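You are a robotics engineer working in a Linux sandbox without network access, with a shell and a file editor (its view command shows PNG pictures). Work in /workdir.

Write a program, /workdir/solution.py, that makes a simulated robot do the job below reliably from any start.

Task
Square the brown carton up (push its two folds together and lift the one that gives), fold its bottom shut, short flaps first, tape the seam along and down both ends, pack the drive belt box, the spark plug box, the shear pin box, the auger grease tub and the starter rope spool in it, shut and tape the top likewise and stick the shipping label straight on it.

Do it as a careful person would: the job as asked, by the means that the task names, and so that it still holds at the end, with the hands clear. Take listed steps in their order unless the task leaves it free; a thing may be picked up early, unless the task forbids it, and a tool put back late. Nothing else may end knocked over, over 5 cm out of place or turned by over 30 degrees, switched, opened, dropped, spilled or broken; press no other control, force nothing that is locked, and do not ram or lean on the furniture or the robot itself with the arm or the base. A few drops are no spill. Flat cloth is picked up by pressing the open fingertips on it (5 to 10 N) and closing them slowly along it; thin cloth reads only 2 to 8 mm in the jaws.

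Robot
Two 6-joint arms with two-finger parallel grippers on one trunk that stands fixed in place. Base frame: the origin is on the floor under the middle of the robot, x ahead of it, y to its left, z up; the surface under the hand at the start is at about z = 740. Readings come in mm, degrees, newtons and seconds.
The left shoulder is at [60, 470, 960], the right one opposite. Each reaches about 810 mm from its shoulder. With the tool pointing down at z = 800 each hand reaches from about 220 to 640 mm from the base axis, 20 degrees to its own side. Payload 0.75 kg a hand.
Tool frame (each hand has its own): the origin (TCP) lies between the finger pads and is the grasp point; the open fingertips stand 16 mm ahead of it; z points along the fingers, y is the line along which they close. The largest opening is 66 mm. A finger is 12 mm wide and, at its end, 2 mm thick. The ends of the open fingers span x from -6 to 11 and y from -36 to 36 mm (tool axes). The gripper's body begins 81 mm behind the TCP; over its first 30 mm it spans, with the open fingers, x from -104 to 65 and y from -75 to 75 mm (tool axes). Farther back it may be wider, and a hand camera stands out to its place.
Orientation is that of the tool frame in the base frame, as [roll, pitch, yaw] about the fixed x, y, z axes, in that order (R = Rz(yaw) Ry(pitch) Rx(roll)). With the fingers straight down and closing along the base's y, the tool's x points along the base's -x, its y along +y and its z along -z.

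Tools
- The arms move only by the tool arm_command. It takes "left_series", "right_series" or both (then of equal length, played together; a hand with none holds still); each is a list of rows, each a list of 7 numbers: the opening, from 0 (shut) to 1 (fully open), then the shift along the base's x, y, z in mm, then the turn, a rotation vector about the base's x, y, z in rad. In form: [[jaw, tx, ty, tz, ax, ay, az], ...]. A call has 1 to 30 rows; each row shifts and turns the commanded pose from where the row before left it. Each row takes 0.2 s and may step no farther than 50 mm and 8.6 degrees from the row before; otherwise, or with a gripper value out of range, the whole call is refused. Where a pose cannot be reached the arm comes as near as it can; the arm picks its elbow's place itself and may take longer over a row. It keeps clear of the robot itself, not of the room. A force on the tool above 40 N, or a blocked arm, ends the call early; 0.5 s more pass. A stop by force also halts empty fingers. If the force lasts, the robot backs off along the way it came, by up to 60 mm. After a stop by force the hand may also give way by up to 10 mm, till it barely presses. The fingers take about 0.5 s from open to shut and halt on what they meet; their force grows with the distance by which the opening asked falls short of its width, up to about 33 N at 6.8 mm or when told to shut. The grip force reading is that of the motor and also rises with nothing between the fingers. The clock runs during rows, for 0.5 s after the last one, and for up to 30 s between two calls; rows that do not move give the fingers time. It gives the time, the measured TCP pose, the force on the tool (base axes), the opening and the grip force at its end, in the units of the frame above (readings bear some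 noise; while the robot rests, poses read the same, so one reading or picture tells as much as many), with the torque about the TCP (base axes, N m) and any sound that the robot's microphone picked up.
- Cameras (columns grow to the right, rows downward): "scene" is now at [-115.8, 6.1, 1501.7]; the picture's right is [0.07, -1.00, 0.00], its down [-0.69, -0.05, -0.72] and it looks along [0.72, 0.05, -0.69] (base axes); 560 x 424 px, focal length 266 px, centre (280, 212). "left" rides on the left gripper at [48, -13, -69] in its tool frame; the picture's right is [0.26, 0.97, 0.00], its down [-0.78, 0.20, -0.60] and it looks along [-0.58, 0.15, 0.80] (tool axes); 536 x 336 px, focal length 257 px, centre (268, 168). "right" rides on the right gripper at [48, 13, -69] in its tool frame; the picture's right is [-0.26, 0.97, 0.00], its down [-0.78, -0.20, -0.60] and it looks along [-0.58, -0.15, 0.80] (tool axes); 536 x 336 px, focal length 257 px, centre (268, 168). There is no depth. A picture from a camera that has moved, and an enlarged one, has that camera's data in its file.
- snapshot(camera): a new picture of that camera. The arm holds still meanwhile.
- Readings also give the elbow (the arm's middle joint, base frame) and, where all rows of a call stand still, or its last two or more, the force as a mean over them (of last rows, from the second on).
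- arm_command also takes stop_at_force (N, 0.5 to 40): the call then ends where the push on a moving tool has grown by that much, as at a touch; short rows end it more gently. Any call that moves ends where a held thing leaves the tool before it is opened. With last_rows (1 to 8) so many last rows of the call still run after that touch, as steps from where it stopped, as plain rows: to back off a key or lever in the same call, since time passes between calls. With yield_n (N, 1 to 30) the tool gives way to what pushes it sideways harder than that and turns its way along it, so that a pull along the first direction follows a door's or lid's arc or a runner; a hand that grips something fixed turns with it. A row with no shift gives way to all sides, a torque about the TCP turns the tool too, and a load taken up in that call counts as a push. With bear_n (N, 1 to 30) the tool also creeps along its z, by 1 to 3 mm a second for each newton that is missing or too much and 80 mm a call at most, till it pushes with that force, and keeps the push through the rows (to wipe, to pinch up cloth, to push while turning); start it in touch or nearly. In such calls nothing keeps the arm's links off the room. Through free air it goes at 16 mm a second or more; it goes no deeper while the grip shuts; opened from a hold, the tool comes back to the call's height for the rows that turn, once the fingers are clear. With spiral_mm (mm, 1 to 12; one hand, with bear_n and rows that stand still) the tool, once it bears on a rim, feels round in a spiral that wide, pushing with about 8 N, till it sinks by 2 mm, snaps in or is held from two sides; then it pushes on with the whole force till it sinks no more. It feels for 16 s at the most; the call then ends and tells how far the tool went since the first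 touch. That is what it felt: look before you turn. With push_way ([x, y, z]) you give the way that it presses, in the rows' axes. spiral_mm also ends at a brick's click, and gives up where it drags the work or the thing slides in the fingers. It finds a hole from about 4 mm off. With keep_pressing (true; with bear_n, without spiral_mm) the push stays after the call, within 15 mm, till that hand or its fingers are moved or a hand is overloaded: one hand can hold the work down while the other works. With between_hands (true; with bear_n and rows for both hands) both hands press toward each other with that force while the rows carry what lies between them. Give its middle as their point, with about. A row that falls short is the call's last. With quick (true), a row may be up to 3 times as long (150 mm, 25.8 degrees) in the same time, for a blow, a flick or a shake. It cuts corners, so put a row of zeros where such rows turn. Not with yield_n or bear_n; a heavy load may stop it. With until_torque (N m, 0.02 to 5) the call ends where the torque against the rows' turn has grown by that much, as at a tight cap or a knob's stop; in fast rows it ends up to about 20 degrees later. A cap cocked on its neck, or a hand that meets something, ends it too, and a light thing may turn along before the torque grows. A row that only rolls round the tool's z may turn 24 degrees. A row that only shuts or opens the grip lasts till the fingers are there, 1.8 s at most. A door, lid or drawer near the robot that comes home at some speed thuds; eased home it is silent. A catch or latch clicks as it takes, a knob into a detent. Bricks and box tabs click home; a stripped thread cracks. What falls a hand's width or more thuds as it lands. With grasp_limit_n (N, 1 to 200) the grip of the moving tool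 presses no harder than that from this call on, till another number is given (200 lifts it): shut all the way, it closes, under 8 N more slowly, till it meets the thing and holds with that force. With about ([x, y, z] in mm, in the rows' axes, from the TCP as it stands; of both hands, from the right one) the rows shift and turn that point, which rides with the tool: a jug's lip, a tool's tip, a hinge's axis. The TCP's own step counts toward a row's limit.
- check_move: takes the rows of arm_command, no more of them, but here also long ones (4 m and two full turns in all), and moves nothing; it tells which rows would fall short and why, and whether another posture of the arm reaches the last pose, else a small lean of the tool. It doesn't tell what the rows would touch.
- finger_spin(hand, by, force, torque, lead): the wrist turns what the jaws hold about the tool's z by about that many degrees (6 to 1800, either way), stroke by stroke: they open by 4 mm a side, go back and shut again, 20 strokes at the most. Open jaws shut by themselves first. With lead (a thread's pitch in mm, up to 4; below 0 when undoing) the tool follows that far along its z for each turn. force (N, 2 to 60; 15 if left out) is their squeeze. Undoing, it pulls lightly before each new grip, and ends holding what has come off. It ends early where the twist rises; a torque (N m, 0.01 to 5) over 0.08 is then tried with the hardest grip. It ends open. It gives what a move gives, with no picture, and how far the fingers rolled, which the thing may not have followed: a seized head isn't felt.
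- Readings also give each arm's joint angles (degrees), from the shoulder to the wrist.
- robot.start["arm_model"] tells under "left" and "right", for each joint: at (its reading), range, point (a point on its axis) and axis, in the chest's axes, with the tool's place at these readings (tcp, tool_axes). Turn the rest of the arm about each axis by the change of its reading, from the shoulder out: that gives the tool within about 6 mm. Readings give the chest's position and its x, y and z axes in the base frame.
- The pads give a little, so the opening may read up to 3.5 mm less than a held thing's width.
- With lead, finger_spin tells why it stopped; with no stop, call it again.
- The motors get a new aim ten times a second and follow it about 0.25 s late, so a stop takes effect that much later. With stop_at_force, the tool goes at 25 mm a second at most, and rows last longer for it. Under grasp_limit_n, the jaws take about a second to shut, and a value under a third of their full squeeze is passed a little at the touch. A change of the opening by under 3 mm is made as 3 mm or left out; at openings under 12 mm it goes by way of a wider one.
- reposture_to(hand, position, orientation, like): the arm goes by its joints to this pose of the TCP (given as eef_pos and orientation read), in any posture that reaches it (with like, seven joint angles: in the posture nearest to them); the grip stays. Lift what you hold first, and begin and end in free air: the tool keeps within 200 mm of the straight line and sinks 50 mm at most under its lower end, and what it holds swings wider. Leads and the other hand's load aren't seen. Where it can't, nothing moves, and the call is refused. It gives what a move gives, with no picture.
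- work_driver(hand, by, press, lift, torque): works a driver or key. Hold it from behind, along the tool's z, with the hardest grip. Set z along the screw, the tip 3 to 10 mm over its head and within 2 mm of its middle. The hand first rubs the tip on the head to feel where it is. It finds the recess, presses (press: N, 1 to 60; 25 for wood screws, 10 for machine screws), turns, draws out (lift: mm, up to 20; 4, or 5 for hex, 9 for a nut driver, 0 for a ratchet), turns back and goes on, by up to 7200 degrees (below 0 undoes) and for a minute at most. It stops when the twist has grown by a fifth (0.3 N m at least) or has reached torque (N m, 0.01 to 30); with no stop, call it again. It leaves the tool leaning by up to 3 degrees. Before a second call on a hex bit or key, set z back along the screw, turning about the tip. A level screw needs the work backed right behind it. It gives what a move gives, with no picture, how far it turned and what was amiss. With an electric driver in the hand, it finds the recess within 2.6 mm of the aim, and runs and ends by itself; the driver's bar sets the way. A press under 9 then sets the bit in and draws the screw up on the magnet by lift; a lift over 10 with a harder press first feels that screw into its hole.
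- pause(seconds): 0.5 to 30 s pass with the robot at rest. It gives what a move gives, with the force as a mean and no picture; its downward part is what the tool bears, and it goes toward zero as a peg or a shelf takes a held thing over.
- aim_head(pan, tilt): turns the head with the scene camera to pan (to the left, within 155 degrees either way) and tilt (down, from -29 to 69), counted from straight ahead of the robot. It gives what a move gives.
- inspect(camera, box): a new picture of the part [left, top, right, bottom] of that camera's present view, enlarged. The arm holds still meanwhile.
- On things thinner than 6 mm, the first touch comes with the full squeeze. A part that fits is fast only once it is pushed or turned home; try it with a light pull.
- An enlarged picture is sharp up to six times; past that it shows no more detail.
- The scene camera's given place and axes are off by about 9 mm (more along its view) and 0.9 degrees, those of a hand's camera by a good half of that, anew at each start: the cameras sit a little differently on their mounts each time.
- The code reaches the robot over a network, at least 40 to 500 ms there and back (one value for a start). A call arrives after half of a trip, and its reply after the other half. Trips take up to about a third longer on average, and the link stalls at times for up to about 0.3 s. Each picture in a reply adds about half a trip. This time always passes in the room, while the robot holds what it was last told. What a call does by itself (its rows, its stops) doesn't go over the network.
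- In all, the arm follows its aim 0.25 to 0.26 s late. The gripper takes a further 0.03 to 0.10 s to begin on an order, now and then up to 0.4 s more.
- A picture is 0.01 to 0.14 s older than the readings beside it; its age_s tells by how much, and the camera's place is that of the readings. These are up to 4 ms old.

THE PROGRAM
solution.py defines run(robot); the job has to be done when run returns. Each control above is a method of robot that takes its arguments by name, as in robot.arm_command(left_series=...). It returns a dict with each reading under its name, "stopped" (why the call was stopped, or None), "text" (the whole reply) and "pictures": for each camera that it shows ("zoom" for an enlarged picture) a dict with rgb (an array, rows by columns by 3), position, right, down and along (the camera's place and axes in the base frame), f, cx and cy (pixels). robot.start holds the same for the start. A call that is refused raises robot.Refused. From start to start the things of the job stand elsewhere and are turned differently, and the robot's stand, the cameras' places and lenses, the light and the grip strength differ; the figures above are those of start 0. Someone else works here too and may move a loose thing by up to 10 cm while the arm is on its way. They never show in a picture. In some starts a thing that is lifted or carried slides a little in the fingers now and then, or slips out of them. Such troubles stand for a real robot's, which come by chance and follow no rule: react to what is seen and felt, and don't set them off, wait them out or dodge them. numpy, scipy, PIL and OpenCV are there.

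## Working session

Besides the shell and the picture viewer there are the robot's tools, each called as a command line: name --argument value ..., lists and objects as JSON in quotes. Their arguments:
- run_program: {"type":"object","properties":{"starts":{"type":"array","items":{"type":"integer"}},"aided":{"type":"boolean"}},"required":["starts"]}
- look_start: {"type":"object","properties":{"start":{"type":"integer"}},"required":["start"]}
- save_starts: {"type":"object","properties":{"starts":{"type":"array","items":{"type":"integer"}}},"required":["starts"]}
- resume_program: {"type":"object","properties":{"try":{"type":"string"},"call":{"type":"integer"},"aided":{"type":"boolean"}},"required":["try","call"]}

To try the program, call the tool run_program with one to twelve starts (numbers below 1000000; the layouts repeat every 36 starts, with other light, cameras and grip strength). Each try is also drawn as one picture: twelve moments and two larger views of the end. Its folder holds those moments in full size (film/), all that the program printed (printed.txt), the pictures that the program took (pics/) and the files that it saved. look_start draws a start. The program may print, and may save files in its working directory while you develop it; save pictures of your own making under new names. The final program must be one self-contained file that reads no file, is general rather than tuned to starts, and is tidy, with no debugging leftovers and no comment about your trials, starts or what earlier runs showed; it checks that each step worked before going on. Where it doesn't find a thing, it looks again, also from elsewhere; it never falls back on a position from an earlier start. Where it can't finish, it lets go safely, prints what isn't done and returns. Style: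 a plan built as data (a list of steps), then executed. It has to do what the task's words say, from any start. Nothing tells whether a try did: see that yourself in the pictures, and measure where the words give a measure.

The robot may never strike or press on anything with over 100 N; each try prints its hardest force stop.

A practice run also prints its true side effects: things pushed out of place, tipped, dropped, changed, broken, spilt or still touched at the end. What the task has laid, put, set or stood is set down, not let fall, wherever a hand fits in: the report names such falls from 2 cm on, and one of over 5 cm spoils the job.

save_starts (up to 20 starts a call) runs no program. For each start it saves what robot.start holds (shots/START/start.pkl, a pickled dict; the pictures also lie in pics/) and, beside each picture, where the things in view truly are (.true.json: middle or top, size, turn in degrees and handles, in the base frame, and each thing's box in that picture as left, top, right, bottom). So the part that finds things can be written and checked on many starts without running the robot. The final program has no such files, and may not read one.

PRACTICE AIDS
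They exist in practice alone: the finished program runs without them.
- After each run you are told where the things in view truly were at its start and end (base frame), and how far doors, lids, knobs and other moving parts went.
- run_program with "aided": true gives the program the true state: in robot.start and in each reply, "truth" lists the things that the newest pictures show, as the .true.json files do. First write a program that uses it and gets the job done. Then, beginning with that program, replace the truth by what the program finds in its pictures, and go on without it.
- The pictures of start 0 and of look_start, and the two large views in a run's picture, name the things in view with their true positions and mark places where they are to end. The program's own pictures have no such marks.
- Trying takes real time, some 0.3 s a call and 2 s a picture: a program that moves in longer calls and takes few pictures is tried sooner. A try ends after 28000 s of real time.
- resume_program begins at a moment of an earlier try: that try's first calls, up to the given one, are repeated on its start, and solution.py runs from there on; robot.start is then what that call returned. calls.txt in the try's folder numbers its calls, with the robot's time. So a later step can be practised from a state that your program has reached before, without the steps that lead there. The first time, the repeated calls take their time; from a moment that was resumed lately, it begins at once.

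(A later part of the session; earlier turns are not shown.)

```bash
cd /workdir; cat s2/b_rig.py
```

```text
# ---------------------------------------------------------------- moving the arms

# In degrees: what each joint gives for a newton metre on the tool, and how it sags and sticks under the arm's own weight.
COMPLIANCE = vec(0.3, 0.25, 0.22, 0.5, 0.3, 2.0)
SAG = vec(0, 0.11, 0.05, 0.3, 0.25, 0)
FRICTION, FRICTION_GROWTH = vec(0.19, 0.43, 0.22, 0.15, 0.22, 0.17), vec(0, 0.06, 0.05, 0.1, 0, 0)
HOME = vec(5, -15, 110, 0, 80, 0)
NO_FORCE = np.zeros(3)

Way = namedtuple('Way', 'score margin path postures')


def softness(hand, q, force, load):
    """Degrees that each joint is told to go beyond its place: to push with a force, against its sag and against its friction."""
    run, elbow, wrist = limbs(hand, q + 0.01 * np.eye(7, 6))
    work = np.array([run.p @ (force + load * Z), 8 * elbow[:, 2] + 17.5 * wrist[:, 2] + 5.5 * run.p[:, 2], load * run.p[:, 2]])
    push, own, carried = np.degrees(work[:, :6] - work[:, 6:]) / 10
    return COMPLIANCE * push, SAG * own, FRICTION + FRICTION_GROWTH * np.abs(own + carried)


def joint_track(hand, postures):
    """Postures a row apart that go by the joints through the given ones."""
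    track = [postures[0]]
    for a, b in zip(postures, postures[1:]):
        run = forward(hand, np.linspace(a, b, 9))
        shift, spin = np.max([run[i].gap(run[i + 1]) for i in range(8)], axis=0) * 8
        track += list(np.linspace(a, b, 2 + int(max(shift / 40, spin / 7.5, np.abs(b - a).max() / 10)))[1:])
    return np.array(track)


def nearly_straight(bend):
    """A posture in free air with the wrist bent a little one way or the other."""
    return vec(5, -15, 125, 0, 20 * np.sign(bend), 0)


def spare(room):
    """The least room along a track beyond what is wanted, which is little at its ends and 25 mm on the way."""
    ramp = 2.0 * np.arange(len(room)) - 4
    return (room - np.minimum(25, np.minimum(room[0] + ramp, room[-1] + ramp[::-1]))).min()


class Arm:
    """What is known of one arm and its hand."""

    def __init__(self):
        self.offset = np.zeros(6)  # true joint angles less the readings
        self.mount = np.zeros(6)  # true place of the hand camera against the given one
        self.aim = None  # the posture that it was last sent to, while it presses on something
        self.lag, self.strain = np.zeros(6), np.zeros(6)
        self.opening = OPENING
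        self.load, self.held = 0.0, np.zeros((0, 4))  # the weight of what it holds, and balls around that in the tool's axes

    def unload(self):
        self.load, self.held = 0.0, np.zeros((0, 4))


class Rig:
    """The two arms. Goals are true poses; joint offsets, friction and softness are made up for in the rows."""

    def __init__(self, robot):
        self.robot = robot
        self.reply = dict(robot.start)
        self.arms = {h: Arm() for h in HANDS}
        self.sounds = ''

    def call(self, name, **arguments):
        try:
            reply = getattr(self.robot, name)(**arguments)
        except self.robot.Refused as refusal:
            raise Stuck(f'{name} was refused: {refusal}') from None
        self.reply.update(reply)
        self.sounds += str(reply.get('heard') or '')
        return reply

    def read_joints(self, hand):
        """The motors' angles, refined by the finer reading of the tool's pose."""
        q = np.delete(self.reply[hand + '_joint angles'], 2)
        R = Rotation.from_euler('xyz', self.reply[hand + '_orientation'], degrees=True).as_matrix()
        finer = wrap(inverse(hand, Pose(self.reply[hand + '_eef_pos'], R), np.sign(q[4]) or 1) - q)
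        return q + finer if np.abs(finer).max() < 1 else q

    def joints(self, hand):
        return self.read_joints(hand) + self.arms[hand].offset

    def pose(self, hand):
        return forward(hand, self.joints(hand))

    def tip(self, hand):
        return self.pose(hand) @ (TIP * Z)

    def width(self, hand):
        return self.reply[hand + '_width']

    def aim(self, hand):
        return self.joints(hand) if self.arms[hand].aim is None else self.arms[hand].aim

    def goal(self, hand):
        """Where the hand is, or is meant to be while it presses."""
        return forward(hand, self.aim(hand))

    def commands(self, hand, track, push):
        """Poses to command along a track of true postures, building up a push (N) over the first rows."""
        arm = self.arms[hand]
        out = []
        for i, q in enumerate(track):
            give, sag, friction = softness(hand, q, push, arm.load)
            if i:
                change = (give - arm.strain) / max(1, min(4, len(track)) - i)
                arm.strain = arm.strain + change
                arm.lag = np.clip(arm.lag + 12 * (q - track[i - 1] + change), -friction, friction)
            out.append(q + sag + arm.strain + arm.lag)
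        run = forward(hand, np.array(out) - arm.offset)
        return [run[i] for i in range(len(out))]

    def drive(self, tracks, push):
        """Plays tracks of postures together; a stop or a row that falls short raises Stuck."""
        runs = subdivide({h: self.commands(h, t, push.get(h, NO_FORCE)) for h, t in tracks.items()}, 49, 8.5)
        rows = {h + '_series': np.c_[np.full(len(run.p) - 1, self.arms[h].opening / OPENING), np.diff(run.p, axis=0),
                                     rotvec(run.R[1:] @ run.R[:-1].transpose(0, 2, 1))].tolist() for h, run in runs.items()}
        for h, track in tracks.items():
            self.arms[h].aim = track[-1] if h in push else None
        for i in range(0, len(next(iter(rows.values()))), 30):
            reply = self.call('arm_command', **{name: series[i:i + 30] for name, series in rows.items()})
            if reply['stopped'] or 'out of reach' in reply['text']:
                for h in tracks:
                    self.arms[h].aim, self.arms[h].lag, self.arms[h].strain = None, np.zeros(6), np.zeros(6)
                raise Stuck(f'a move ended early: {reply["stopped"] or "out of reach"}')

    def move(self, paths, step=25.0, push=None, jaws=None, rest=0):
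        """Moves hands along straight lines through waypoints; push gives the force of each hand that is in touch."""
        paths, push, jaws = {h: p if isinstance(p, list) else [p] for h, p in paths.items()}, push or {}, jaws or {}
        for h in (*push, *jaws):
            paths.setdefault(h, [self.goal(h)])
        tracks = {}
        for h, run in subdivide({h: [self.goal(h)] + p for h, p in paths.items()}, step, min(6.5, step / 2)).items():
            track = follow(h, run, np.sign(self.aim(h)[4]))
            track += 360 * np.round((self.aim(h) - track[0]) / 360)
            if slack(track) < min(-5, slack(track[0]) - 1):
                raise Stuck(f'the {h} hand cannot reach {np.round(run.p[-1])}')
            tracks[h] = np.vstack([track] + [track[-1]] * rest)
        for h, opening in jaws.items():
            self.arms[h].opening = opening
        self.drive(tracks, push)

    def press(self, push, rest=3):
        self.move({}, push=push, rest=rest)

    def bear_down(self, hand, force):
        """Presses a hand on what it touches until it reads about so many newtons."""
        push = 0
        for _ in range(2):
            push += 0.7 * (force - self.reply[hand + '_contact_force'][2])
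            self.press({hand: -push * Z})

    def wait(self, seconds):
        self.call('pause', seconds=seconds)

    def grip(self, jaws):
        self.move({}, jaws=jaws, rest=3)

    def limit_grip(self, hand, force):
        self.call('arm_command', grasp_limit_n=force, **{hand + '_series': [[self.arms[hand].opening / OPENING, *[0] * 6]] * 4})

    def settle(self, goals, within=2.0):
        """Corrects free hands until they are within some millimetres of their goals."""
        for _ in range(3):
            off = {h: g for h, g in goals.items() if max(self.pose(h).gap(g)) > within}
            if off:
                self.move(off)

    def balls(self, hand, track, opening=None):
        """Balls around the fingers with what they hold, and around the rest of the arm."""
        arm = self.arms[hand]
        fingers, body = arm_balls(hand, track, arm.opening if opening is None else opening)
        return np.concatenate([fingers, placed(forward(hand, np.atleast_2d(track)), arm.held)], 1), body

    def room(self, hand, track, blocks):
        """For each posture of a track, the room to the blocks and to the other arm where it is now."""
        balls = np.concatenate(self.balls(hand, track), 1)
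        others = np.concatenate(self.balls(OTHER[hand], self.joints(OTHER[hand])), 1)
        return np.min([clearance(balls, blocks), clearance(balls[:, :-LINK_BALLS], [SHOULDERS[hand]]), between(balls, others)], axis=0)

    def apart(self, tracks, openings):
        """For each step of two tracks, the room between the arms."""
        steps = np.arange(max(map(len, tracks.values())))
        return between(*(np.concatenate(self.balls(h, t.take(steps, 0, mode='clip'), openings.get(h)), 1) for h, t in tracks.items()))

    def route(self, hand, q, blocks):
        """A track through free air to a posture, over whatever is in the way; None if there is none."""
        def raised(posture, degrees):
            return posture - degrees * np.eye(6)[1]

        def drawn_in(posture, lift):
            return np.r_[raised(HOME, lift)[:3], posture[3:]]

        now, best = self.joints(hand), (-np.inf, None)
        lifts = [(8, 0), (0, 8), (8, 8), (18, 0), (0, 18), (18, 18), (30, 30)]
        detours = [[]] + [[raised(now, a), raised(q, b)] for a, b in lifts]
        detours += [[raised(now, a), drawn_in(now, a), drawn_in(q, a), raised(q, a)] for a in (0, 12, 25)]
        for detour in detours:
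            track = joint_track(hand, [now, *detour, q])
            room = self.room(hand, track, [BENCH, *blocks])
            if room.min() >= min(5, room[0] - 5, room[-1] - 5) and spare(room) > best[0]:
                best = spare(room), track
            if best[0] >= 0:
                break
        return best[1]

    def travel(self, postures, blocks, openings=None):
        """Takes hands to postures by their joints: together where that is safe, else one after the other."""
        openings = {h: (openings or {}).get(h, self.arms[h].opening) for h in postures}
        postures = {h: q for h, q in postures.items() if np.abs(self.joints(h) - q).max() > 2.5 or openings[h] != self.arms[h].opening}
        for hand in postures:
            self.arms[hand].opening = openings[hand]
        if len(postures) == 2 and all(self.joints(h)[4] * q[4] > 0 for h, q in postures.items()):
            tracks = {h: self.route(h, q, blocks) for h, q in postures.items()}
            if all(track is not None for track in tracks.values()) and spare(self.apart(tracks, {}) - 15) >= 0:
                return self.drive(tracks, {})
        for hand, q in postures.items():
            if self.joints(hand)[4] * q[4] < 0:
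                self.go(hand, nearly_straight(-q[4]), blocks)
                self.reposture(hand, nearly_straight(q[4]))
            self.go(hand, q, blocks)

    def go(self, hand, q, blocks):
        track = self.route(hand, q, blocks)
        if track is None:
            raise Stuck(f'the {hand} hand has no free way')
        self.drive({hand: track}, {})

    def reposture(self, hand, q):
        """Swings the wrist through its straight position, which rows cannot do."""
        arm, now = self.arms[hand], self.joints(hand)
        pose = forward(hand, q - arm.offset)
        self.call('reposture_to', hand=hand, position=pose.p.tolist(), like=np.insert(q - arm.offset, 2, 0).tolist(),
                  orientation=Rotation.from_matrix(pose.R).as_euler('xyz', degrees=True).tolist())
        arm.aim, arm.lag, arm.strain = None, FRICTION * np.sign(q - now), np.zeros(6)

    def ways(self, hand, options, blocks, touched, opening, enough, breadth=0):
        """The best ways for a hand to follow one of some paths, given as (cost, waypoints); a low score is good.

        The margin is the least of the joints' slack and the room left. The fingers may meet the bench and the touched blocks.
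        """
        found = []
        for cost, path in sorted(options, key=lambda option: option[0]):
            if found and cost - enough > min(way.score for way in found) + breadth:
                break
            corners = Pose([p.p for p in path], [p.R for p in path])
            for bend in (1, -1):
                postures = inverse(hand, corners, bend)
                if slack(postures) < -2:
                    continue
                track = follow(hand, subdivide({hand: path}, 30, 12)[hand], bend)
                read = track - self.arms[hand].offset
                margin = min(enough, slack(read) - 1, slack(track) + 2, (bend * read[:, 4]).min() - 12)
                if margin > 0:
                    fingers, body = self.balls(hand, track, opening)
                    margin = min(margin, clearance(fingers, blocks).min(), clearance(body, [BENCH, *blocks, *touched]).min(),
                                 clearance(body[:, :-LINK_BALLS], [SHOULDERS[hand]]).min())
                if margin > 0:
                    found.append(Way(cost + 0.005 * np.abs(track[0] - HOME).sum() + (bend < 0) - margin, margin, path, postures))
        return sorted(found, key=lambda way: way.score)

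    def choose(self, variants, blocks, touched, openings, enough=12.0):
        """Among variants, each {hand: options}, the best {hand: way} in which the arms keep clear of each other."""
        found = []
        for variant in variants:
            ways = []
            for hand, options in variant.items():
                ways.append(self.ways(hand, options, blocks, touched, openings[hand], enough, 8 * (len(variant) - 1)) if all(ways) else [])
            found += [(sum(way.score for way in together), dict(zip(variant, together))) for together in itertools.product(*ways)]
        best = np.inf, None
        for score, choice in sorted(found, key=lambda pair: pair[0]):
            if score - enough >= best[0]:
                break
            tracks = {hand: way.postures for hand, way in choice.items()}
            gap = min(enough, self.apart(tracks, openings).min() - 3) if len(tracks) == 2 else enough
            if gap > 0 and score - gap < best[0]:
                best = score - gap, choice
        if best[1] is None:
            raise Stuck('the hands cannot get there')
        return best[1]
```

```bash
cd /workdir; sed -n 1,360p s2/g_job.py
```

```text
# ---------------------------------------------------------------- the job

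# Places (x, y, heading) where both arms can do their part.
FLAT_PLACE = (370, 45, 90)
FOLDING_PLACE = (348, -25, 136)
PACKING_PLACE = (345, 8, 136)
START_PLACE = (348, 95, 131)  # for the tape's start
FINISH_PLACE = (392, -62, 155)  # for the tape's finish
LABELLING_PLACE = (358, 20, 124)
TURNING_PLACE = (395, 70, 92)  # of the diagonal about which the carton is turned over

END = HALF[0] + ROLLER  # the roller's middle when it bears on an end wall
TOP = ROLLER + BOARD / 2
ON_HANDLE = tip_pose(vec(-196.5, 33.5, -16), axes(-Z, -Y))

# The roller's strokes: its middle (x, z) over the seam, how far the handle leans back, and its push (N) ahead and down.
STROKES = {
    'start': [(-END - 45, 20, 50, 0, 0), (-END - 15, -32, 57, 0, 0), (-END, -32, 57, 11, 0), (-END, -20, 57, 11, 0),
              (-END, -3, 57, 11, 0), (-END + 3, 30, 50, 0, 0), (-97, 34, 36, 0, 0), (-100, TOP, 32, 2, 9), (-50, TOP, 22, 2, 9),
              (-4, TOP, 15, 2, 9), (-30, 50, 20, 0, 0), (-70, 90, 35, 0, 0)],
    'finish': [(-50, 70, 0, 0, 0), (-50, TOP + 5, 0, 0, 0), (-45, TOP, 0, 2, 9), (20, TOP, -5, 2, 9), (60, TOP, -20, 2, 9),
               (105, TOP, -34, 2, 9), (108, 36, -36, 0, 0), (END + 18, 30, -48, 0, 0), (END + 14, -2, -58, 0, 0),
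               (END, -2, -58, -16, 0), (END, -23, -58, -19, 0), (END, -43, -58, -19, 0), (END + 20, -35, -50, 0, 0),
               (END + 25, 0, -35, 0, 0), (END + 25, 50, -25, 0, 0), (END - 10, 90, -20, 0, 0)]}
LABEL_PLACES = [level(0, y, 3, yaw) for y in (-30, 30) for yaw in (180, 0)]
PINCH = -42 * X  # where the fingertips hold the label
LABEL_TILTS = (20, 27, 14, 34)  # by which they bend its end up


def on_flap(carton, side, key, face, sway, edgewise):
    """Shut fingertips on a flap's outer (1) or inner (-1) face; the key is (flap angle, way from its crease, lean)."""
    angle, reach, lean = key
    along, out, _ = carton.wall(side).R.T
    point = carton.flap(side, angle) @ vec(0, face * (6 if edgewise else 3), reach)
    return tip_pose(point, turn(out, sway) @ axes(leaning(-out, lean), -along if edgewise else out))


def on_corner(carton, corner, depth, gap, lean):
    """Open fingers astride one of the carton's upright edges, each on one wall."""
    out = carton.rim.R @ unit([*corner, 0])
    point = carton.rim @ vec(*(HALF * corner + [corner[1] * SHORT / 2 * cos(carton.shear), 0]), -depth)
    return tip_pose(point + out * (gap - OPENING / 2), axes(leaning(-out, lean), np.cross(Z, out)))


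def both_rolls(cost, path):
    return [(cost, path), (cost, [pose.rolled() for pose in path])]


class Job(Eyes):
    """The steps of the job, and the checks that tell whether they are done."""

    def __init__(self, robot):
        super().__init__(robot)
        self.done = set()
        self.label = None  # where it sticks, in the frame of the carton's rim

    # -------------------------------------------- getting there and back

    def approach(self, choice, openings=None, watched=None):
        """Brings the hands to the starts of their chosen ways, makes sure that the work is still there, and gives the paths."""
        self.rig.travel({hand: way.postures[0] for hand, way in choice.items()}, self.obstacles(), openings)
        self.rig.settle({hand: way.path[0] for hand, way in choice.items()}, 3)
        shift = self.check_place(watched, next(iter(choice))) if watched else Pose(0 * Z)
        return {hand: [shift @ pose for pose in way.path] for hand, way in choice.items()}

    def approach_to(self, thing, variants, openings, touched=None, enough=12.0):
        """Chooses how the hands will work on a thing, and approaches it."""
        openings = openings if isinstance(openings, dict) else dict.fromkeys(HANDS, openings)
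        choice = self.rig.choose(variants, self.obstacles(thing), thing.blocks() if touched is None else touched, openings, enough)
        return self.approach(choice, openings, thing)

    def move_through(self, paths, part, **how):
        self.rig.move({hand: path[part] for hand, path in paths.items()}, **how)

    def stand_back_and_look(self, expected):
        self.carton = expected
        self.park()
        self.find_carton()

    def draw_back(self, hand):
        self.rig.arms[hand].aim = None
        if np.abs(self.rig.joints(hand) - HOME).max() > 5:
            pose = self.rig.pose(hand)
            with suppress(Stuck):
                self.rig.move({hand: [pose.backed(15).shifted(10 * Z), pose.backed(45).shifted(45 * Z)]})

    def recover(self):
        """Draws the hands back from a step that went wrong, frees them of the gun and looks at everything anew."""
        if self.holds_gun() and self.rig.width('right') < 10:
            self.gun.grip = None
            self.rig.arms['right'].unload()
        pinching = {hand: 30 for hand, arm in self.rig.arms.items() if arm.opening < 1 < self.rig.width(hand) and not len(arm.held)}
        if pinching:
            self.rig.grip(pinching)
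        for hand in sorted(HANDS, reverse=True):
            self.draw_back(hand)
        self.park()
        if self.carton:
            self.find_carton()
            self.let_go()
            self.find_things()

    def let_go(self):
        """Puts the gun back, if it is in the hand, and takes the hands clear."""
        if self.holds_gun():
            self.put_gun_back()
        self.park()

    def calibrate(self):
        self.rig.travel(dict.fromkeys(HANDS, HOME), UNSEEN)
        self.cameras.calibrate()
        self.done.add('calibrated')

    def is_calibrated(self):
        return 'calibrated' in self.done

    def knows_the_bench(self):
        return all(thing.pose for thing in (self.gun, self.feeder, *self.goods))

    # -------------------------------------------- the goods

    def pick_ways(self, hand, good, grip):
        """Ways to take a good with a grip; a box that is met a little askew comes into line as the jaws shut."""
        if good.is_round:
            stances = [(0, yaw, 0) for yaw in range(0, 360, 20)]
        else:
            stances = [(0.4 * abs(skew) + 0.025 * sway ** 2, yaw + skew, sway)
                       for yaw in (0, 180) for skew in (0, -12, 12, -24, 24) for sway in (0, -12, 12, -22, 22)]
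        options = []
        for cost, yaw, sway in stances:
            down = level(*good.pose.p, good.pose.yaw + yaw) @ Pose(abs(sway) * 0.27 * Z, turn(X, sway)) @ grip
            options.append((cost, [down.backed(30).shifted(45 * Z), down.backed(35), down, down.shifted(55 * Z)]))
        return self.rig.ways(hand, options, self.obstacles(good), good.blocks(), self.opening_for(good), 10)

    @staticmethod
    def opening_for(good):
        return min(OPENING, good.size[1] + 30)

    @staticmethod
    def grip_on(good, lean):
        return tip_pose(vec(5 * sin(lean), 0, 9 + 6 * abs(sin(lean)) - good.size[2] / 2), axes(leaning(X, lean), Y))

    def plan_transfer(self, hand, good, targets, leans, into=None):
        """The best grip, way to pick and way to put, for taking a good to one of some (cost, pose) targets."""
        best = np.inf, None
        blocks, touched, rise = self.obstacles(good, into), into.blocks() if into else [], 185 if into else 60
        for lean in leans:
            grip = self.grip_on(good, lean)
            picks = self.pick_ways(hand, good, grip)
            if not picks or picks[0].score + 0.1 * abs(lean) - 10 > best[0]:
                continue
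            options = [(cost, [(target @ grip).shifted(rise * Z), target @ grip]) for cost, target in targets]
            puts = self.rig.ways(hand, options, blocks, touched, good.size[1] + 10, 10)
            if puts and picks[0].score + puts[0].score + 0.1 * abs(lean) < best[0]:
                best = picks[0].score + puts[0].score + 0.1 * abs(lean), (grip, picks[0], puts[0])
        return best[1]

    def transfer(self, hand, good, grip, pick, put):
        """Takes a good from one place to another; if it cannot be set down there, it goes back to where it lay."""
        rig, arm = self.rig, self.rig.arms[hand]
        _, near, down, lifted = self.approach({hand: pick}, {hand: self.opening_for(good)}, good)[hand]
        rig.move({hand: near})
        rig.settle({hand: near})
        rig.move({hand: down}, step=12)
        rig.grip({hand: 0})
        if not good.size[1] - 7 < rig.width(hand) < good.size[1] + 9:
            rig.grip({hand: self.opening_for(good)})
            raise Stuck(f'the jaws have missed the {good.name}')
        good.pose, arm.held = None, np.c_[grip.inv() @ good.outline(), np.full(len(good.outline()), 2)]
        try:
            rig.move({hand: lifted}, step=15)
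            self.set_down(hand, good, grip, put)
        except Stuck:
            if len(arm.held):
                self.draw_back(hand)
                self.set_down(hand, good, grip, pick._replace(path=[lifted, down], postures=pick.postures[::-1]))
            raise

    def set_down(self, hand, good, grip, way):
        rig, arm = self.rig, self.rig.arms[hand]
        above, down = self.approach({hand: way})[hand]
        rig.settle({hand: above}, 1.5)
        if rig.width(hand) < good.size[1] - 9:
            arm.unload()
            raise Stuck(f'the {good.name} has slipped out')
        rig.move({hand: down.shifted(15 * Z)}, step=15)
        rig.move({hand: down}, step=6, rest=1)
        rig.grip({hand: min(OPENING, good.size[1] + 10)})
        good.pose = down @ grip.inv()
        arm.unload()
        rig.move({hand: above}, step=15)

    def is_at_hand(self, good):
        """Whether a good lies clear of the work on the carton, where the left hand can take it for packing."""
        return ((good.pose @ good.outline())[:, 1].min() > 315
                and all(self.pick_ways('left', good, self.grip_on(good, lean)) for lean in (-21, 0)))

    def goods_are_at_hand(self):
        return all(good.pose and self.is_at_hand(good) for good in self.goods)

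    def spots_for(self, good, hand, spots, z):
        """Poses for a good on free spots, lying along the arm's reach, with costs that favour room around it."""
        others, targets = self.obstacles(good, self.carton), []
        for x, y, cost in spots:
            pose = level(x, y, z + good.size[2] / 2 + 1, azimuth(vec(x, y, 0) - SHOULDER[hand]))
            room = min(block.distance(pose @ good.outline()).min() for block in others)
            if room > 20 and self.cameras.bench.distance(pose.p) < -15:
                targets += [(cost + 0.4 * max(0, 50 - room), stance) for stance in (pose, pose.rolled())]
        return sorted(targets, key=lambda target: target[0])[:16]

    def put_a_good_aside(self):
        """Moves one good to the left of the bench; one that is too far off goes first onto the flat carton."""
        if not self.knows_the_bench():
            self.find_things()
        waiting = [good for good in self.goods if not self.is_at_hand(good)]
        aside = [(x, y, 0.04 * (545 - y) + 0.02 * abs(x - 430)) for x, y in grid(range(290, 600, 15), (360, 385, 430, 455, 480, 520, 545))]
        halfway = [(x, y, 0.03 * abs(y - 40)) for x, y in grid(range(280, 440, 25), range(-50, 100, 25))
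                   if self.carton.blocks()[0].distance(vec(x, y, TABLE + 5) + 50 * grid((-1, 1), (-1, 1), [0])).max() < 0]
        moves = [('left', good, aside, TABLE) for good in sorted(waiting, key=lambda good: -good.pose.p[1])]
        moves += [('right', good, halfway, FLAT_TOP) for good in waiting if good.pose.p[0] > 470]
        for hand, good, spots, z in moves:
            plan = self.plan_transfer(hand, good, self.spots_for(good, hand, spots, z), (0, -20, 20, -35, 35, -50, 50, -62, 62))
            if plan:
                self.transfer(hand, good, *plan)
                self.park(hand)
                return self.find_things()
        if waiting:
            raise Stuck('no good can be reached')

    def is_packed(self, index):
        return self.goods[index].packed

    def pack(self, index):
        good, rim = self.goods[index], self.carton.rim
        self.find(good)
        if good.packed:
            return
        x, y = good.slot
        sway = 16 * np.sign(y)
        low = Pose(0 * Z, turn(X, sway)) @ good.outline()
        slot = rim @ Pose([x, y, FLOOR + 2 - low[:, 2].min() - rim.p[2]], turn(X, sway))
        plan = self.plan_transfer('left', good, [(0, slot), (0, slot.rolled())], (0, -8, 8, -15, 15, -21, 21, -27, 27), self.carton)
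        if plan is None:
            raise Stuck(f'there is no way to pack the {good.name}')
        self.transfer('left', good, *plan)
        self.stand_back_and_look(self.carton)
        good.packed = self.shows_in_carton(good)

    # -------------------------------------------- setting the carton up

    def is_at(self, place, within=12):
        x, y, yaw = place
        return length(self.carton.middle[:2] - [x, y]) < within and abs(wrap(self.carton.rim.yaw - yaw)) < within / 3

    def lies_to_hand(self):
        return not self.carton.is_flat or self.is_at(FLAT_PLACE, 20)

    def drag_flat_carton(self):
        """Both hands press on the flat carton and draw it to its place, or as far toward it as they can."""
        start, goal = level(*self.carton.middle[:2], FLAT_TOP, self.carton.rim.yaw), level(*FLAT_PLACE[:2], FLAT_TOP, FLAT_PLACE[2])
        others, outline = self.obstacles(self.carton)[1:], grid(np.linspace(-187, 187, 9), np.linspace(-127, 127, 7), [-5])
        variants = []
        for share, lead in itertools.product((1, 0.6, 0.3), (1, 2.5, 0.4)):
            steps = [Pose(start.toward(goal, t ** (1 / lead) * share).p, start.toward(goal, t ** lead * share).R)
                     for t in np.linspace(0, 1, 6)]
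            room = [min(block.distance(step @ outline).min() for block in others) for step in steps]
            if min(room) < min(8, room[0] - 2):
                continue
            variant = {hand: [] for hand in HANDS}
            for (hand, side), lean, closing in itertools.product(zip(HANDS, (1, -1)), (15, 30), (X, Y)):
                spot = steps[3].R.T @ vec(-25, 85 * side, 0)
                path = [tip_pose(step @ spot, axes(leaning(-side * Y, lean), closing)) for step in steps]
                variant[hand] += both_rolls(30 * (1 - share) + 0.1 * lean, [path[0].shifted(40 * Z), *path, path[-1].shifted(40 * Z)])
            variants.append(variant)
        paths = self.approach_to(self.carton, variants, 0)
        down = dict.fromkeys(HANDS, -12 * Z)
        self.move_through(paths, 1, step=10)
        self.rig.press(down)
        self.move_through(paths, slice(2, -1), step=8, push=down)
        self.move_through(paths, -1, step=10)
        end = paths['left'][-2].p + paths['right'][-2].p - paths['left'][1].p - paths['right'][1].p
        turned = azimuth(paths['left'][-2].p - paths['right'][-2].p) - azimuth(paths['left'][1].p - paths['right'][1].p)
        middle = (paths['left'][1].p + paths['right'][1].p) / 2
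        self.stand_back_and_look(self.carton.at(self.carton.rim.turned(Z, turned, middle).shifted(end / 2)))

    def is_squared(self):
        return 62 < self.carton.shear < 110

    def square_up(self):
        """The left hand backs one fold; the right pushes the other toward it and lifts it, past square, as card springs back."""
        rig, u, shear = self.rig, self.carton.rim.R[:, 0], self.carton.shear
        backed_fold = vec(*self.carton.middle[:2], TABLE) + (LONG + SHORT * cos(shear)) / 2 * u

        def backing(point, lean):
            return tip_pose(point, axes(leaning(-u, lean), u))

        def hooking(point, lean):
            R = axes(leaning(u, lean), u)
            return tip_pose(point + OPENING / 2 * R[:, 1], R)

        free_fold = backed_fold - (LONG + SHORT * cos(shear)) * u + SHORT * (sin(shear) - sin(2)) * Z
        beside = {'left': backing(backed_fold + 11 * u, 25), 'right': hooking(free_fold - 16 * u, 13)}
        above = (40 + SHORT * sin(shear)) * Z
        self.approach_to(self.carton, [{h: [(0, [p.shifted(above), p])] for h, p in beside.items()}], {'left': 0, 'right': OPENING})
        rig.move(beside, step=12)
        rig.press(dict.fromkeys(HANDS, -4 * Z), 2)
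        rig.move({'right': rig.pose('right').shifted(8 * Z)}, rest=2)
        rig.move({'right': rig.pose('right').shifted(22 * u)}, step=6, push={'left': -3 * Z - 8 * u, 'right': 8 * u})
        back, hook = rig.tip('left'), rig.pose('right') @ vec(0, -OPENING / 2, TIP)

        def slide(angle):
            return -np.interp(angle, [50, 86], [0, 100]) * u

        def lifted(angle):
            point = hook + SHORT * (u * (cos(shear) - cos(angle)) + Z * (sin(angle) - sin(shear))) + slide(angle)
            return hooking(point, np.interp(angle, [12, 90], [13, 25]))

        for angle, force in ((6, 14), (11, 24), (22, 10), (35, 7), (50, 5), (68, 5), (86, 5)):
            if angle > shear:
                diagonal = unit(u * (LONG + SHORT * cos(angle)) - Z * SHORT * sin(angle))
                backer = backing(back + slide(angle) + np.interp(angle, [35, 86], [0, 10]) * Z, np.interp(angle, [35, 75], [25, 36]))
                rig.move({'left': backer, 'right': lifted(angle)}, step=8, rest=4 * (force > 20),
                         push={'left': -force * (diagonal @ u) * u, 'right': force * diagonal})
        rig.press({'right': 4 * u - 14 * Z}, 2)
        rig.move({'left': [rig.pose('left').shifted(70 * u + 30 * Z), rig.pose('left').shifted(130 * u + 170 * Z)]})
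        for angle in (95, 105, 120, 135):
            rig.move({'right': lifted(angle)}, step=8, push={'right': 4 * u * (angle < 110) - 14 * Z})
        rig.wait(1)
        rig.move({'right': [lifted(angle) for angle in (120, 105, 90, 78)]}, step=12, push={'right': NO_FORCE})
        rig.move({'right': rig.pose('right').shifted(-20 * u + 50 * Z)})
        self.stand_back_and_look(Carton.lying(backed_fold + slide(86) - (LONG + SHORT * cos(85)) / 2 * u, azimuth(u), 85))

    def stands(self):
        return self.carton.stands

    def stand_up(self):
        """The right hand takes the upper bottom flap and tips the carton onto its open top flaps."""
        rig, carton = self.rig, self.carton
        start = carton.pose
        u, _, out = start.R.T
        crease = carton.flap(3, carton.flaps[3])
        options = []
        for slant, half_turn in itertools.product((35, 25, 45), (180, 0)):
            grip = tip_pose(crease @ (56 * Z), axes(-out * cos(slant) + u * sin(slant), Z))
            bent = grip.turned(u, 10, crease.p).turned(u, 10)
            goal = level(*FOLDING_PLACE[:2], ON_FLAPS - WALL / 2, FOLDING_PLACE[2] + half_turn)
            swing = wrap(goal.yaw - start.yaw)
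            stations = [Pose([*(start.p + share * (goal.p - start.p))[:2], TABLE + z], turn(Z, part * swing) @ turn(u, tilt) @ start.R)
                        for tilt, part, z, share in ((20, 0, 125, 0), (45, 0.1, 170, 0), (70, 0.45, 185, 0.4), (90, 1, 170, 1))]
            carried = [station @ start.inv() @ grip for station in (*stations, goal)]
            options += both_rolls(0.2 * abs(slant - 35), [bent.backed(45).shifted(40 * Z), bent.backed(45), bent, *carried, carried[-1].backed(50)])
        path = self.approach_to(self.carton, [{'right': options}], 56, touched=[])['right']
        rig.move({'right': path[1]})
        rig.settle({'right': path[1]})
        rig.move({'right': path[2]}, step=15)
        rig.grip({'right': 0})
        if not 0.8 < rig.width('right') < 8:
            rig.grip({'right': 56})
```

```bash
cd /workdir; sed -n 360,720p s2/g_job.py
```

```text
            rig.grip({'right': 56})
            raise Stuck('the jaws have missed the flap')
        rig.move({'right': path[3:-2]}, step=20)
        rig.move({'right': path[-2]}, step=10, push={'right': -3 * Z})
        rig.grip({'right': 40})
        rig.move({'right': path[-1]})
        self.stand_back_and_look(carton.at(level(*FOLDING_PLACE[:2], ON_FLAPS, FOLDING_PLACE[2])))

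    def slide_to(self, place, _within):
        goal = level(*place[:2], self.carton.rim.p[2], place[2])
        if np.abs(self.carton.flaps[list(SHORT_SIDES)]).max() < 20:
            self.lead_by_flap(goal)
        else:
            self.push_by_corners(goal)

    def lead_by_flap(self, goal):
        """One hand pinches a standing short flap and leads the carton over the bench."""
        rig, carton = self.rig, self.carton
        variants = []
        for hand, side, share in itertools.product(HANDS, SHORT_SIDES, (1, 0.5)):
            flaps = [carton.at(carton.rim.toward(goal, t)).flap(side, carton.flaps[side]) for t in np.linspace(0, share, 7)]
            options = []
            for lean in (0, -20, 20):
                path = [flap @ tip_pose(45 * Z, axes(leaning(X, lean), Y)) for flap in flaps]
                options += both_rolls(30 * (1 - share) + 0.2 * abs(lean), [path[0].shifted(60 * Z), *path, path[-1].shifted(60 * Z)])
            variants.append({hand: options})
        (hand, path), = self.approach_to(carton, variants, 50).items()
        rig.move({hand: path[1]}, step=15)
        rig.grip({hand: 0})
        rig.move({hand: path[2:-1]}, step=15)
        rig.settle({hand: path[-2]})
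        rig.grip({hand: 30})
        rig.move({hand: path[-1]})
        self.stand_back_and_look(carton.at(path[-2] @ path[1].inv() @ carton.rim))

    def push_by_corners(self, goal):
        """Both hands take two opposite corners between their fingers; with the gun in the right, the left pushes one alone."""
        carton, alone = self.carton, self.holds_gun()
        depth = 65 if carton.rim.p[2] > UPRIGHT + 30 else 45
        shift, spin = goal.p - carton.rim.p, np.radians(wrap(goal.yaw - carton.rim.yaw))
        variants = []
        for share, corner in itertools.product((1, 0.6), grid((-1, 1), (-1, 1))):
            steps = [carton.at(carton.rim.toward(goal, t)) for t in np.linspace(0, share, 5)]
            lever = steps[2].rim.R @ vec(*(HALF * corner), 0)
            wobble = alone * abs(np.cross(lever, shift)[2] - 105 ** 2 * spin) / (length(shift) + 1)
            if lever @ (shift if alone else -Y) > 0 or wobble > 70:
                continue
            variants.append({hand: [option for lean in (45, 33, 22, 58) for option in both_rolls(
                25 * (1 - share) + 0.1 * abs(lean - 45) + 0.3 * wobble,
                [on_corner(carton, own, depth - 50, 55, lean), on_corner(carton, own, depth, 25, lean),
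                 *(on_corner(step, own, depth, 0, lean) for step in steps),
                 on_corner(steps[-1], own, depth, 25, lean), on_corner(steps[-1], own, depth - 50, 55, lean)])]
                for hand, own in zip(HANDS, [corner] if alone else [corner, -corner])})
        paths = self.approach_to(carton, variants, OPENING, touched=[])
        self.move_through(paths, 1, step=20)
        self.rig.settle({hand: path[1] for hand, path in paths.items()})
        self.move_through(paths, slice(2, -2), step=10)
        self.move_through(paths, slice(-2, None), step=20)
        self.stand_back_and_look(carton.at(paths['left'][-3] @ paths['left'][2].inv() @ carton.rim))

    def is_upright(self):
        return self.carton.stands and self.carton.rim.p[2] < UPRIGHT + 15

    def turn_over(self):
        """Both hands clamp two opposite corners and roll the carton about the diagonal between them."""
        rig, carton, depth = self.rig, self.carton, 82
        start = carton.rim @ level(0, 0, -depth, -azimuth(HALF))
        end = level(*TURNING_PLACE[:2], UPRIGHT - WALL + depth + 1, TURNING_PLACE[2])
        top = Pose([*end.p[:2], TABLE + 200], end.R)
        keys = [(start.shifted(70 * Z), 0, 40, 60), (start, 0, 40, 25), (start, 0, 40, 0), (start.shifted(40 * Z), 0, 40, 0), (top, 0, 30, 0)]
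        keys += [(top, roll, 0, 0) for roll in range(0, 181, 30)]
        keys += [(end.shifted(40 * Z), 180, -28, 0), (end, 180, -28, 0), (end.shifted(15 * Z), 180, -28, 40), (end.shifted(120 * Z), 180, -28, 70)]
        signs = {'left': 1, 'right': -1}

        def clamp(hand, way, frame, roll, tilt, gap):
            out, tilt = signs[hand] * X, min(tilt, 22) if hand == 'left' else tilt
            grip = tip_pose(signs[hand] * vec(length(HALF) - 31 + gap, 11.7, 0), axes(leaning(-out, 90 - tilt), np.cross(out, Z)))
            return frame @ Pose(0 * Z, turn(X, way * roll)) @ grip

        variants = [{hand: [(0, [clamp(hand, way, *key) for key in keys])] for hand in HANDS} for way in (1, -1)]
        paths = self.approach_to(self.carton, variants, OPENING, touched=[])
        self.move_through(paths, 1, step=20)
        rig.settle({hand: path[1] for hand, path in paths.items()})
        self.move_through(paths, 2, step=8)

        def carry(i, deeper, **how):
            inward = {hand: -signs[hand] * keys[i][0].R[:, 0] for hand in HANDS}
            rig.move({h: paths[h][i].shifted(deeper * inward[h]) for h in HANDS}, push={h: 12 * inward[h] for h in HANDS}, **how)
            return np.mean([(rig.pose(h).p - paths[h][i].p) @ inward[h] for h in HANDS])

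        deeper = 0
        for _ in range(3):
            before, deeper = deeper, carry(2, deeper, rest=3)
            if deeper - before < 1.5:
                break
        if deeper > 16:
            raise Stuck('the hands find no hold on the corners')
        for i in range(3, len(keys) - 2):
            carry(i, deeper, step=14)
        self.move_through(paths, -2, step=8)
        self.move_through(paths, -1)
        turned = carton.at(end @ Pose(0 * Z, turn(X, 180)) @ start.inv() @ carton.rim).from_other_end()
        self.stand_back_and_look(turned.at(level(*turned.rim.p[:2], UPRIGHT, turned.rim.yaw)).facing_left())

    # -------------------------------------------- the flaps

    def reach_for_flaps(self, sides, keys, face, edgewise):
        """Brings each hand to one of two opposite flaps, and gives their paths through the keys that lie ahead of them."""
        carton = self.carton
        carton.shear = 90
        first = face * min(face * carton.flaps[list(sides)])
        keys = [(first - face * 18, 108, keys[0][2]), (first - face * 18, 60, keys[0][2]),
                *itertools.dropwhile(lambda key: face * key[0] < face * first, keys)]
        variant = {hand: [option for sway in (0, -5, 5, -10, 10, -20, 20) for option in both_rolls(
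            0.2 * abs(sway), [on_flap(carton, side, key, face, sway, edgewise) for key in keys])[:2 - edgewise]]
            for hand, side in zip(HANDS, sides)}
        return self.approach_to(carton, [variant], 0, carton.panels(without=sides)), [face * key[0] for key in keys]

    def bend_flaps(self, sides, keys, face, edgewise, hold, rest):
        """Leads two flaps through some keys and holds them at the farthest for some seconds, so that their creases set."""
        paths, angles = self.reach_for_flaps(sides, keys, face, edgewise)
        farthest = np.argmax(angles) + 1
        self.carton.flaps[list(sides)] = rest
        self.move_through(paths, slice(1, farthest), step=12)
        self.rig.wait(hold)
        self.move_through(paths, slice(farthest, None), step=15)
        self.stand_back_and_look(self.carton)

    def long_flaps_are_spread(self):
        return self.carton.flaps[list(LONG_SIDES)].max() < -9

    def spread_long_flaps(self):
        """Makes room between them for the gripper."""
        keys = [(-10, 55, 25), (-25, 52, 25), (-45, 50, 25), (-20, 60, 25), (-10, 110, 25)]
        self.bend_flaps((3, 1), keys, -1, True, 3, -17)

    def short_flaps_are_in(self):
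        return self.carton.flaps[list(SHORT_SIDES)].min() > 33

    def fold_short_flaps_in(self):
        """Between the long flaps, still standing, they wedge the walls square."""
        keys = [(0, 60, 15), (30, 58, 15), (60, 58, 15), (90, 52, 15), (100, 47, 15), (60, 55, 22), (15, 105, 22)]
        self.bend_flaps(SHORT_SIDES, keys, 1, False, 1, 50)

    def short_flaps_stay_down(self):
        return self.carton.flaps[list(SHORT_SIDES)].min() > 76

    def crease_short_flaps(self):
        """Bends them well past level, so that they stay down and the long flaps can pass over their edges."""
        keys = [(0, 60, 15), (35, 58, 15), (70, 55, 15), (100, 55, 15), (120, 55, 8), (135, 55, 3), (149, 55, 0),
                (130, 50, 5), (90, 45, 15), (20, 100, 15)]
        self.bend_flaps(SHORT_SIDES, keys, 1, True, 9, 87)

    def long_flaps_are_folded(self):
        return self.carton.flaps[list(LONG_SIDES)].min() > 38

    def fold_long_flaps(self):
        keys = [(0, 55, 45), (15, 55, 45), (30, 55, 45), (45, 52, 45), (60, 50, 45), (75, 48, 42), (94, 48, 42), (40, 60, 45), (10, 110, 45)]
        self.bend_flaps((3, 1), keys, 1, False, 5, 53)

    # -------------------------------------------- the tape

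    def holds_gun(self):
        return self.gun.grip is not None

    def has_left_gun(self):
        return self.gun.grip is None

    @staticmethod
    def drooping(grip, angles):
        """The tool's way while the gun's head rests on the bench and its handle swings in the jaws."""
        return [grip.shifted(190 * (grip.R[:, 0] * (1 - cos(angle)) + Z * sin(angle))) for angle in angles]

    def take_gun(self):
        """Lifts the handle in an eased grip, so that it swings until its end bears against the palm, and then grips it hard."""
        rig, arm = self.rig, self.rig.arms['right']
        self.find(self.gun)
        options = []
        for skew in (0, -4, 4, -8, 8, -12, 12, -16, 16):
            grip = (self.gun.pose @ ON_HANDLE).turned(Z, skew)
            options.append((0.5 * abs(skew), [grip.shifted(80 * Z), grip, *self.drooping(grip, (10, 20, 30, 40, 50, 60))]))
        path = self.approach_to(self.gun, [{'right': options}], 50, enough=6)['right']
        rig.move({'right': path[1]}, step=15)
        rig.settle({'right': path[1]}, 1.5)
        rig.grip({'right': 0})
        if not 14 < rig.width('right') < 28:
            rig.grip({'right': 50})
            raise Stuck('the jaws have missed the handle')
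        self.gun.pose, self.gun.taken_at, self.gun.grip = None, path[1], GUN_GRIP
        arm.load, arm.held = 4.5, placed(GUN_GRIP.inv(), GUN_BALLS)
        rig.limit_grip('right', 12)
        try:
            rig.move({'right': path[2:]}, step=15, rest=2)
        finally:
            rig.limit_grip('right', 200)
        rig.move({'right': path[-1].shifted(80 * Z)})
        self.park('right')
        self.find_gun_in_hand()

    def put_gun_back(self):
        rig, arm, grip = self.rig, self.rig.arms['right'], self.gun.taken_at
        arc = self.drooping(grip, (55, 40, 30, 20, 10, 0))
        rig.travel({'right': inverse('right', arc[0].shifted(80 * Z), 1)}, self.obstacles())
        rig.move({'right': arc[:4]}, step=15)
        arm.load = 2.0
        rig.move({'right': arc[4:]}, step=10)
        rig.grip({'right': 50})
        self.gun.pose, self.gun.grip = grip @ ON_HANDLE.inv(), None
        arm.unload()
        rig.move({'right': grip.shifted(110 * Z)})
        self.park('right')
        self.find(self.gun)

    def rolling(self, x, z, lean):
        """The tool's pose for the roller's middle at (x, z) over the seam; the handle leans back by so much."""
        gun = Pose([x, -2, z], np.column_stack([-Z, -X, Y]) @ turn(Z, -lean))
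        return self.carton.rim @ gun @ self.gun.grip

    def roll(self, poses, stroke):
        """Takes the gun through a stroke, steering its roller back where a push bends it off; counts the rips heard on a wall."""
        rig, grip, along = self.rig, self.gun.grip, self.carton.rim.R[:, 0]
        drift, rips = 0 * Z, 0
        for gun, (*_, ahead, down) in zip(poses, stroke):
            if not ahead:
                rig.move({'right': gun @ grip}, step=12)
                drift = 0 * Z
                continue
            rig.sounds = ''
            rig.move({'right': gun.shifted(-drift) @ grip}, step=5, push={'right': ahead * along - down * Z}, rest=1)
            normal, miss = Z if down else along, (rig.pose('right') @ grip.inv()).p - gun.p
            drift = drift + 0.6 * (miss - normal * (miss @ normal))
            rips += 0 if down else rig.sounds.count('rip')
        return rips

    def is_taped(self, part):
        return part in self.carton.taped

    def tape(self, part):
        """The left hand holds the carton down while the right rolls on the tape's start or its finish."""
        if not self.holds_gun():
            self.take_gun()
        self.find_gun_in_hand()
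        rig, carton, rim, stroke = self.rig, self.carton, self.carton.rim, STROKES[part]
        if part == 'start':
            holds = [(0.2 * abs(lean - 30), [rim @ tip_pose(vec(45, 0, z), axes(leaning(-X, lean), Y)) for z in (85, 3)])
                     for lean in (30, 20, 40)]
        else:
            holds = [(0.1 * abs(lean - 50), [(rim @ tip_pose(vec(-30, -55, z), axes(leaning(heading(way), lean), heading(way + 90)))).backed(back)
                                             for z, back in ((45, 50), (20, 0), (4, 0))])
                     for lean in (50, 38, 62) for way in (145, 125, 105, 90)]
        rolls = [(0.5 * abs(more), [self.rolling(x, z, lean + more) for x, z, lean, *_ in stroke]) for more in (0, -4, 4, -8, 8)]
        openings = {'left': OPENING if part == 'start' else 0, 'right': 0}
        choice = rig.choose([{'left': [option for hold in holds for option in both_rolls(*hold)], 'right': rolls}],
                            self.obstacles(carton), carton.panels(without=range(4)), openings, 10)
        hold = self.approach({'left': choice['left']}, openings, carton)['left']
        rig.move({'left': hold[1:]}, step=10)
        rig.bear_down('left', 28)
        carton.flaps[:] = 90
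        strokes = [pose @ self.gun.grip.inv() for pose in self.approach({'right': choice['right']})['right']]
        self.find_gun_in_hand()
        rips_on_wall = self.roll(strokes, stroke)
        self.park('right')
        rig.move({'left': hold[-2::-1]}, step=15)
        self.stand_back_and_look(carton)
        if not self.tape_lies(part) or part == 'start' and rips_on_wall < 2:
            raise Stuck('the tape has not taken all along')
        self.carton.taped.append(part)
        self.carton.flaps[:] = 90

    # -------------------------------------------- the label

    def laying(self, grip):
        """Ways to set the hanging end of a label on the top, let the rest down after it and draw the fingers out."""
        def hinged(tool, angle, back=0, up=0):
            return tool.shifted(vec(99 * (1 - cos(angle)) - back, 0, 99 * sin(angle) + up))

        keys = [(36, 0, 40), (36,), (25,), (14,), (4,), (4, 0, 5), (4, 30, 5), (4, 60, 50)]
        return [(0.3 * abs(tilt - 20), [self.carton.rim @ place @ hinged(grip.turned(Y, tilt, PINCH), *key) for key in keys])
                for place in LABEL_PLACES for tilt in LABEL_TILTS]

    def peeling(self):
        """Ways to peel the label off, by (skew, roll) of the fingers in its plane, that let it be laid where the carton stands."""
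        options, blocks, panels = [], self.obstacles(self.carton), self.carton.blocks()
        for skew, roll in itertools.product((0, -12, 12, -24, 24), (0, 180)):
            grip = tip_pose(PINCH, axes(heading(skew), Z)).rolled(roll)
            lays = self.rig.ways('right', self.laying(grip), blocks, panels, 0, 12)
            for tilt in LABEL_TILTS if lays and lays[0].margin > 5 else ():
                path = [grip.turned(Y, tilt, PINCH).shifted(vec(x, 0, z)) for x, z in ((-43, 50), (-38, 3), (0, 0), (-3, 15), (-18, 110))]
                options.append((0.3 * abs(tilt - 20) + 0.3 * abs(skew) + lays[0].score, [self.feeder.pose @ pose for pose in path]))
        return options

    def can_be_labelled(self, *place):
        ways = self.rig.ways('right', self.peeling(), self.obstacles(self.feeder), self.feeder.blocks(), 24, 12)
        return bool(ways) and ways[0].score < -10 or self.is_at(*place)

    def holds_label(self):
        return self.feeder.grip is not None

    def take_label(self):
        """Pinches the end that stands out from the feeder, and peels the label off."""
        rig = self.rig
        self.find(self.feeder)
        path = self.approach_to(self.feeder, [{'right': self.peeling()}], 24)['right']
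        rig.move({'right': path[1]}, step=15)
        rig.settle({'right': path[1]})
        rig.move({'right': path[2]}, step=8)
        rig.grip({'right': 0})
        rig.move({'right': path[3]}, step=5)
        rig.move({'right': path[4]}, step=10)
        if self.label_waits('right'):
            raise Stuck('the jaws have missed the label')
        grip = self.feeder.pose.inv() @ path[2]
        self.feeder.grip = grip.turned(Y, -np.degrees(np.arctan(grip.R[0, 1] / grip.R[2, 1])), PINCH)
        rig.arms['right'].held = placed(self.feeder.grip.inv(), grid([40], (-35, 0, 35), (-50, 0), [8]))

    def show_label(self):
        """Lets the label hang straight down before the scene camera, to see how it sits in the jaws."""
        grip, options = self.feeder.grip, []
        for x, y in grid((300, 340, 380), (-240, -280, -200)):
            facing = heading(azimuth(self.cameras.scene.place.p - vec(x, y, 0)))
            hanging = Pose([x, y, TABLE + 150], np.column_stack([-Z, np.cross(Z, facing), facing]))
            options.append((0.02 * abs(x - 300) + 0.02 * abs(y + 240), [hanging @ grip]))
        self.approach(self.rig.choose([{'right': options}], self.obstacles(), [], {'right': 0}))
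        self.find_label_in_hand()

    def label_is_on(self):
        return self.label is not None

    def lay_label(self):
        rig = self.rig
        self.show_label()
        path = self.approach_to(self.carton, [{'right': self.laying(self.feeder.grip)}], 0)['right']
        rig.move({'right': path[1:5]}, step=6)
        rig.arms['right'].unload()
        rig.move({'right': path[5]}, jaws={'right': 12}, rest=4)
        rig.move({'right': path[6]}, step=5)
        rig.move({'right': path[7]}, step=10)
        self.stand_back_and_look(self.carton)
        self.label = self.find_label()

    def label_is_pressed(self):
        return 'label pressed' in self.done and abs(wrap(self.label.yaw, 180)) < 10

    def press_label(self):
        """Dabs the label down all over, from its middle outward."""
        label, dabs = self.carton.rim @ self.label, (0, 22, 44, -22, -44)
        variants = [{hand: [option for lean in (0, -15, 15, -30, 30) for option in both_rolls(0.2 * abs(lean), [
            label @ tip_pose(vec(x, 0, z), axes(leaning(X, lean), Y)) for x, z in ((0, 50), *((x, 0) for x in dabs), (dabs[-1], 50))])]}
            for hand in HANDS]
        (hand, path), = self.approach_to(self.carton, variants, 44).items()
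        for pose in path[1:-1]:
            self.rig.move({hand: pose.shifted(8 * Z)}, step=15)
            self.rig.move({hand: pose}, step=4, push={hand: -9 * Z}, rest=3)
            self.rig.move({hand: pose.shifted(8 * Z)}, step=4)
        self.rig.move({hand: path[-1]})
        self.stand_back_and_look(self.carton)
        if self.find_label() is None:
            raise Stuck('the label has come off')
        self.done.add('label pressed')
```

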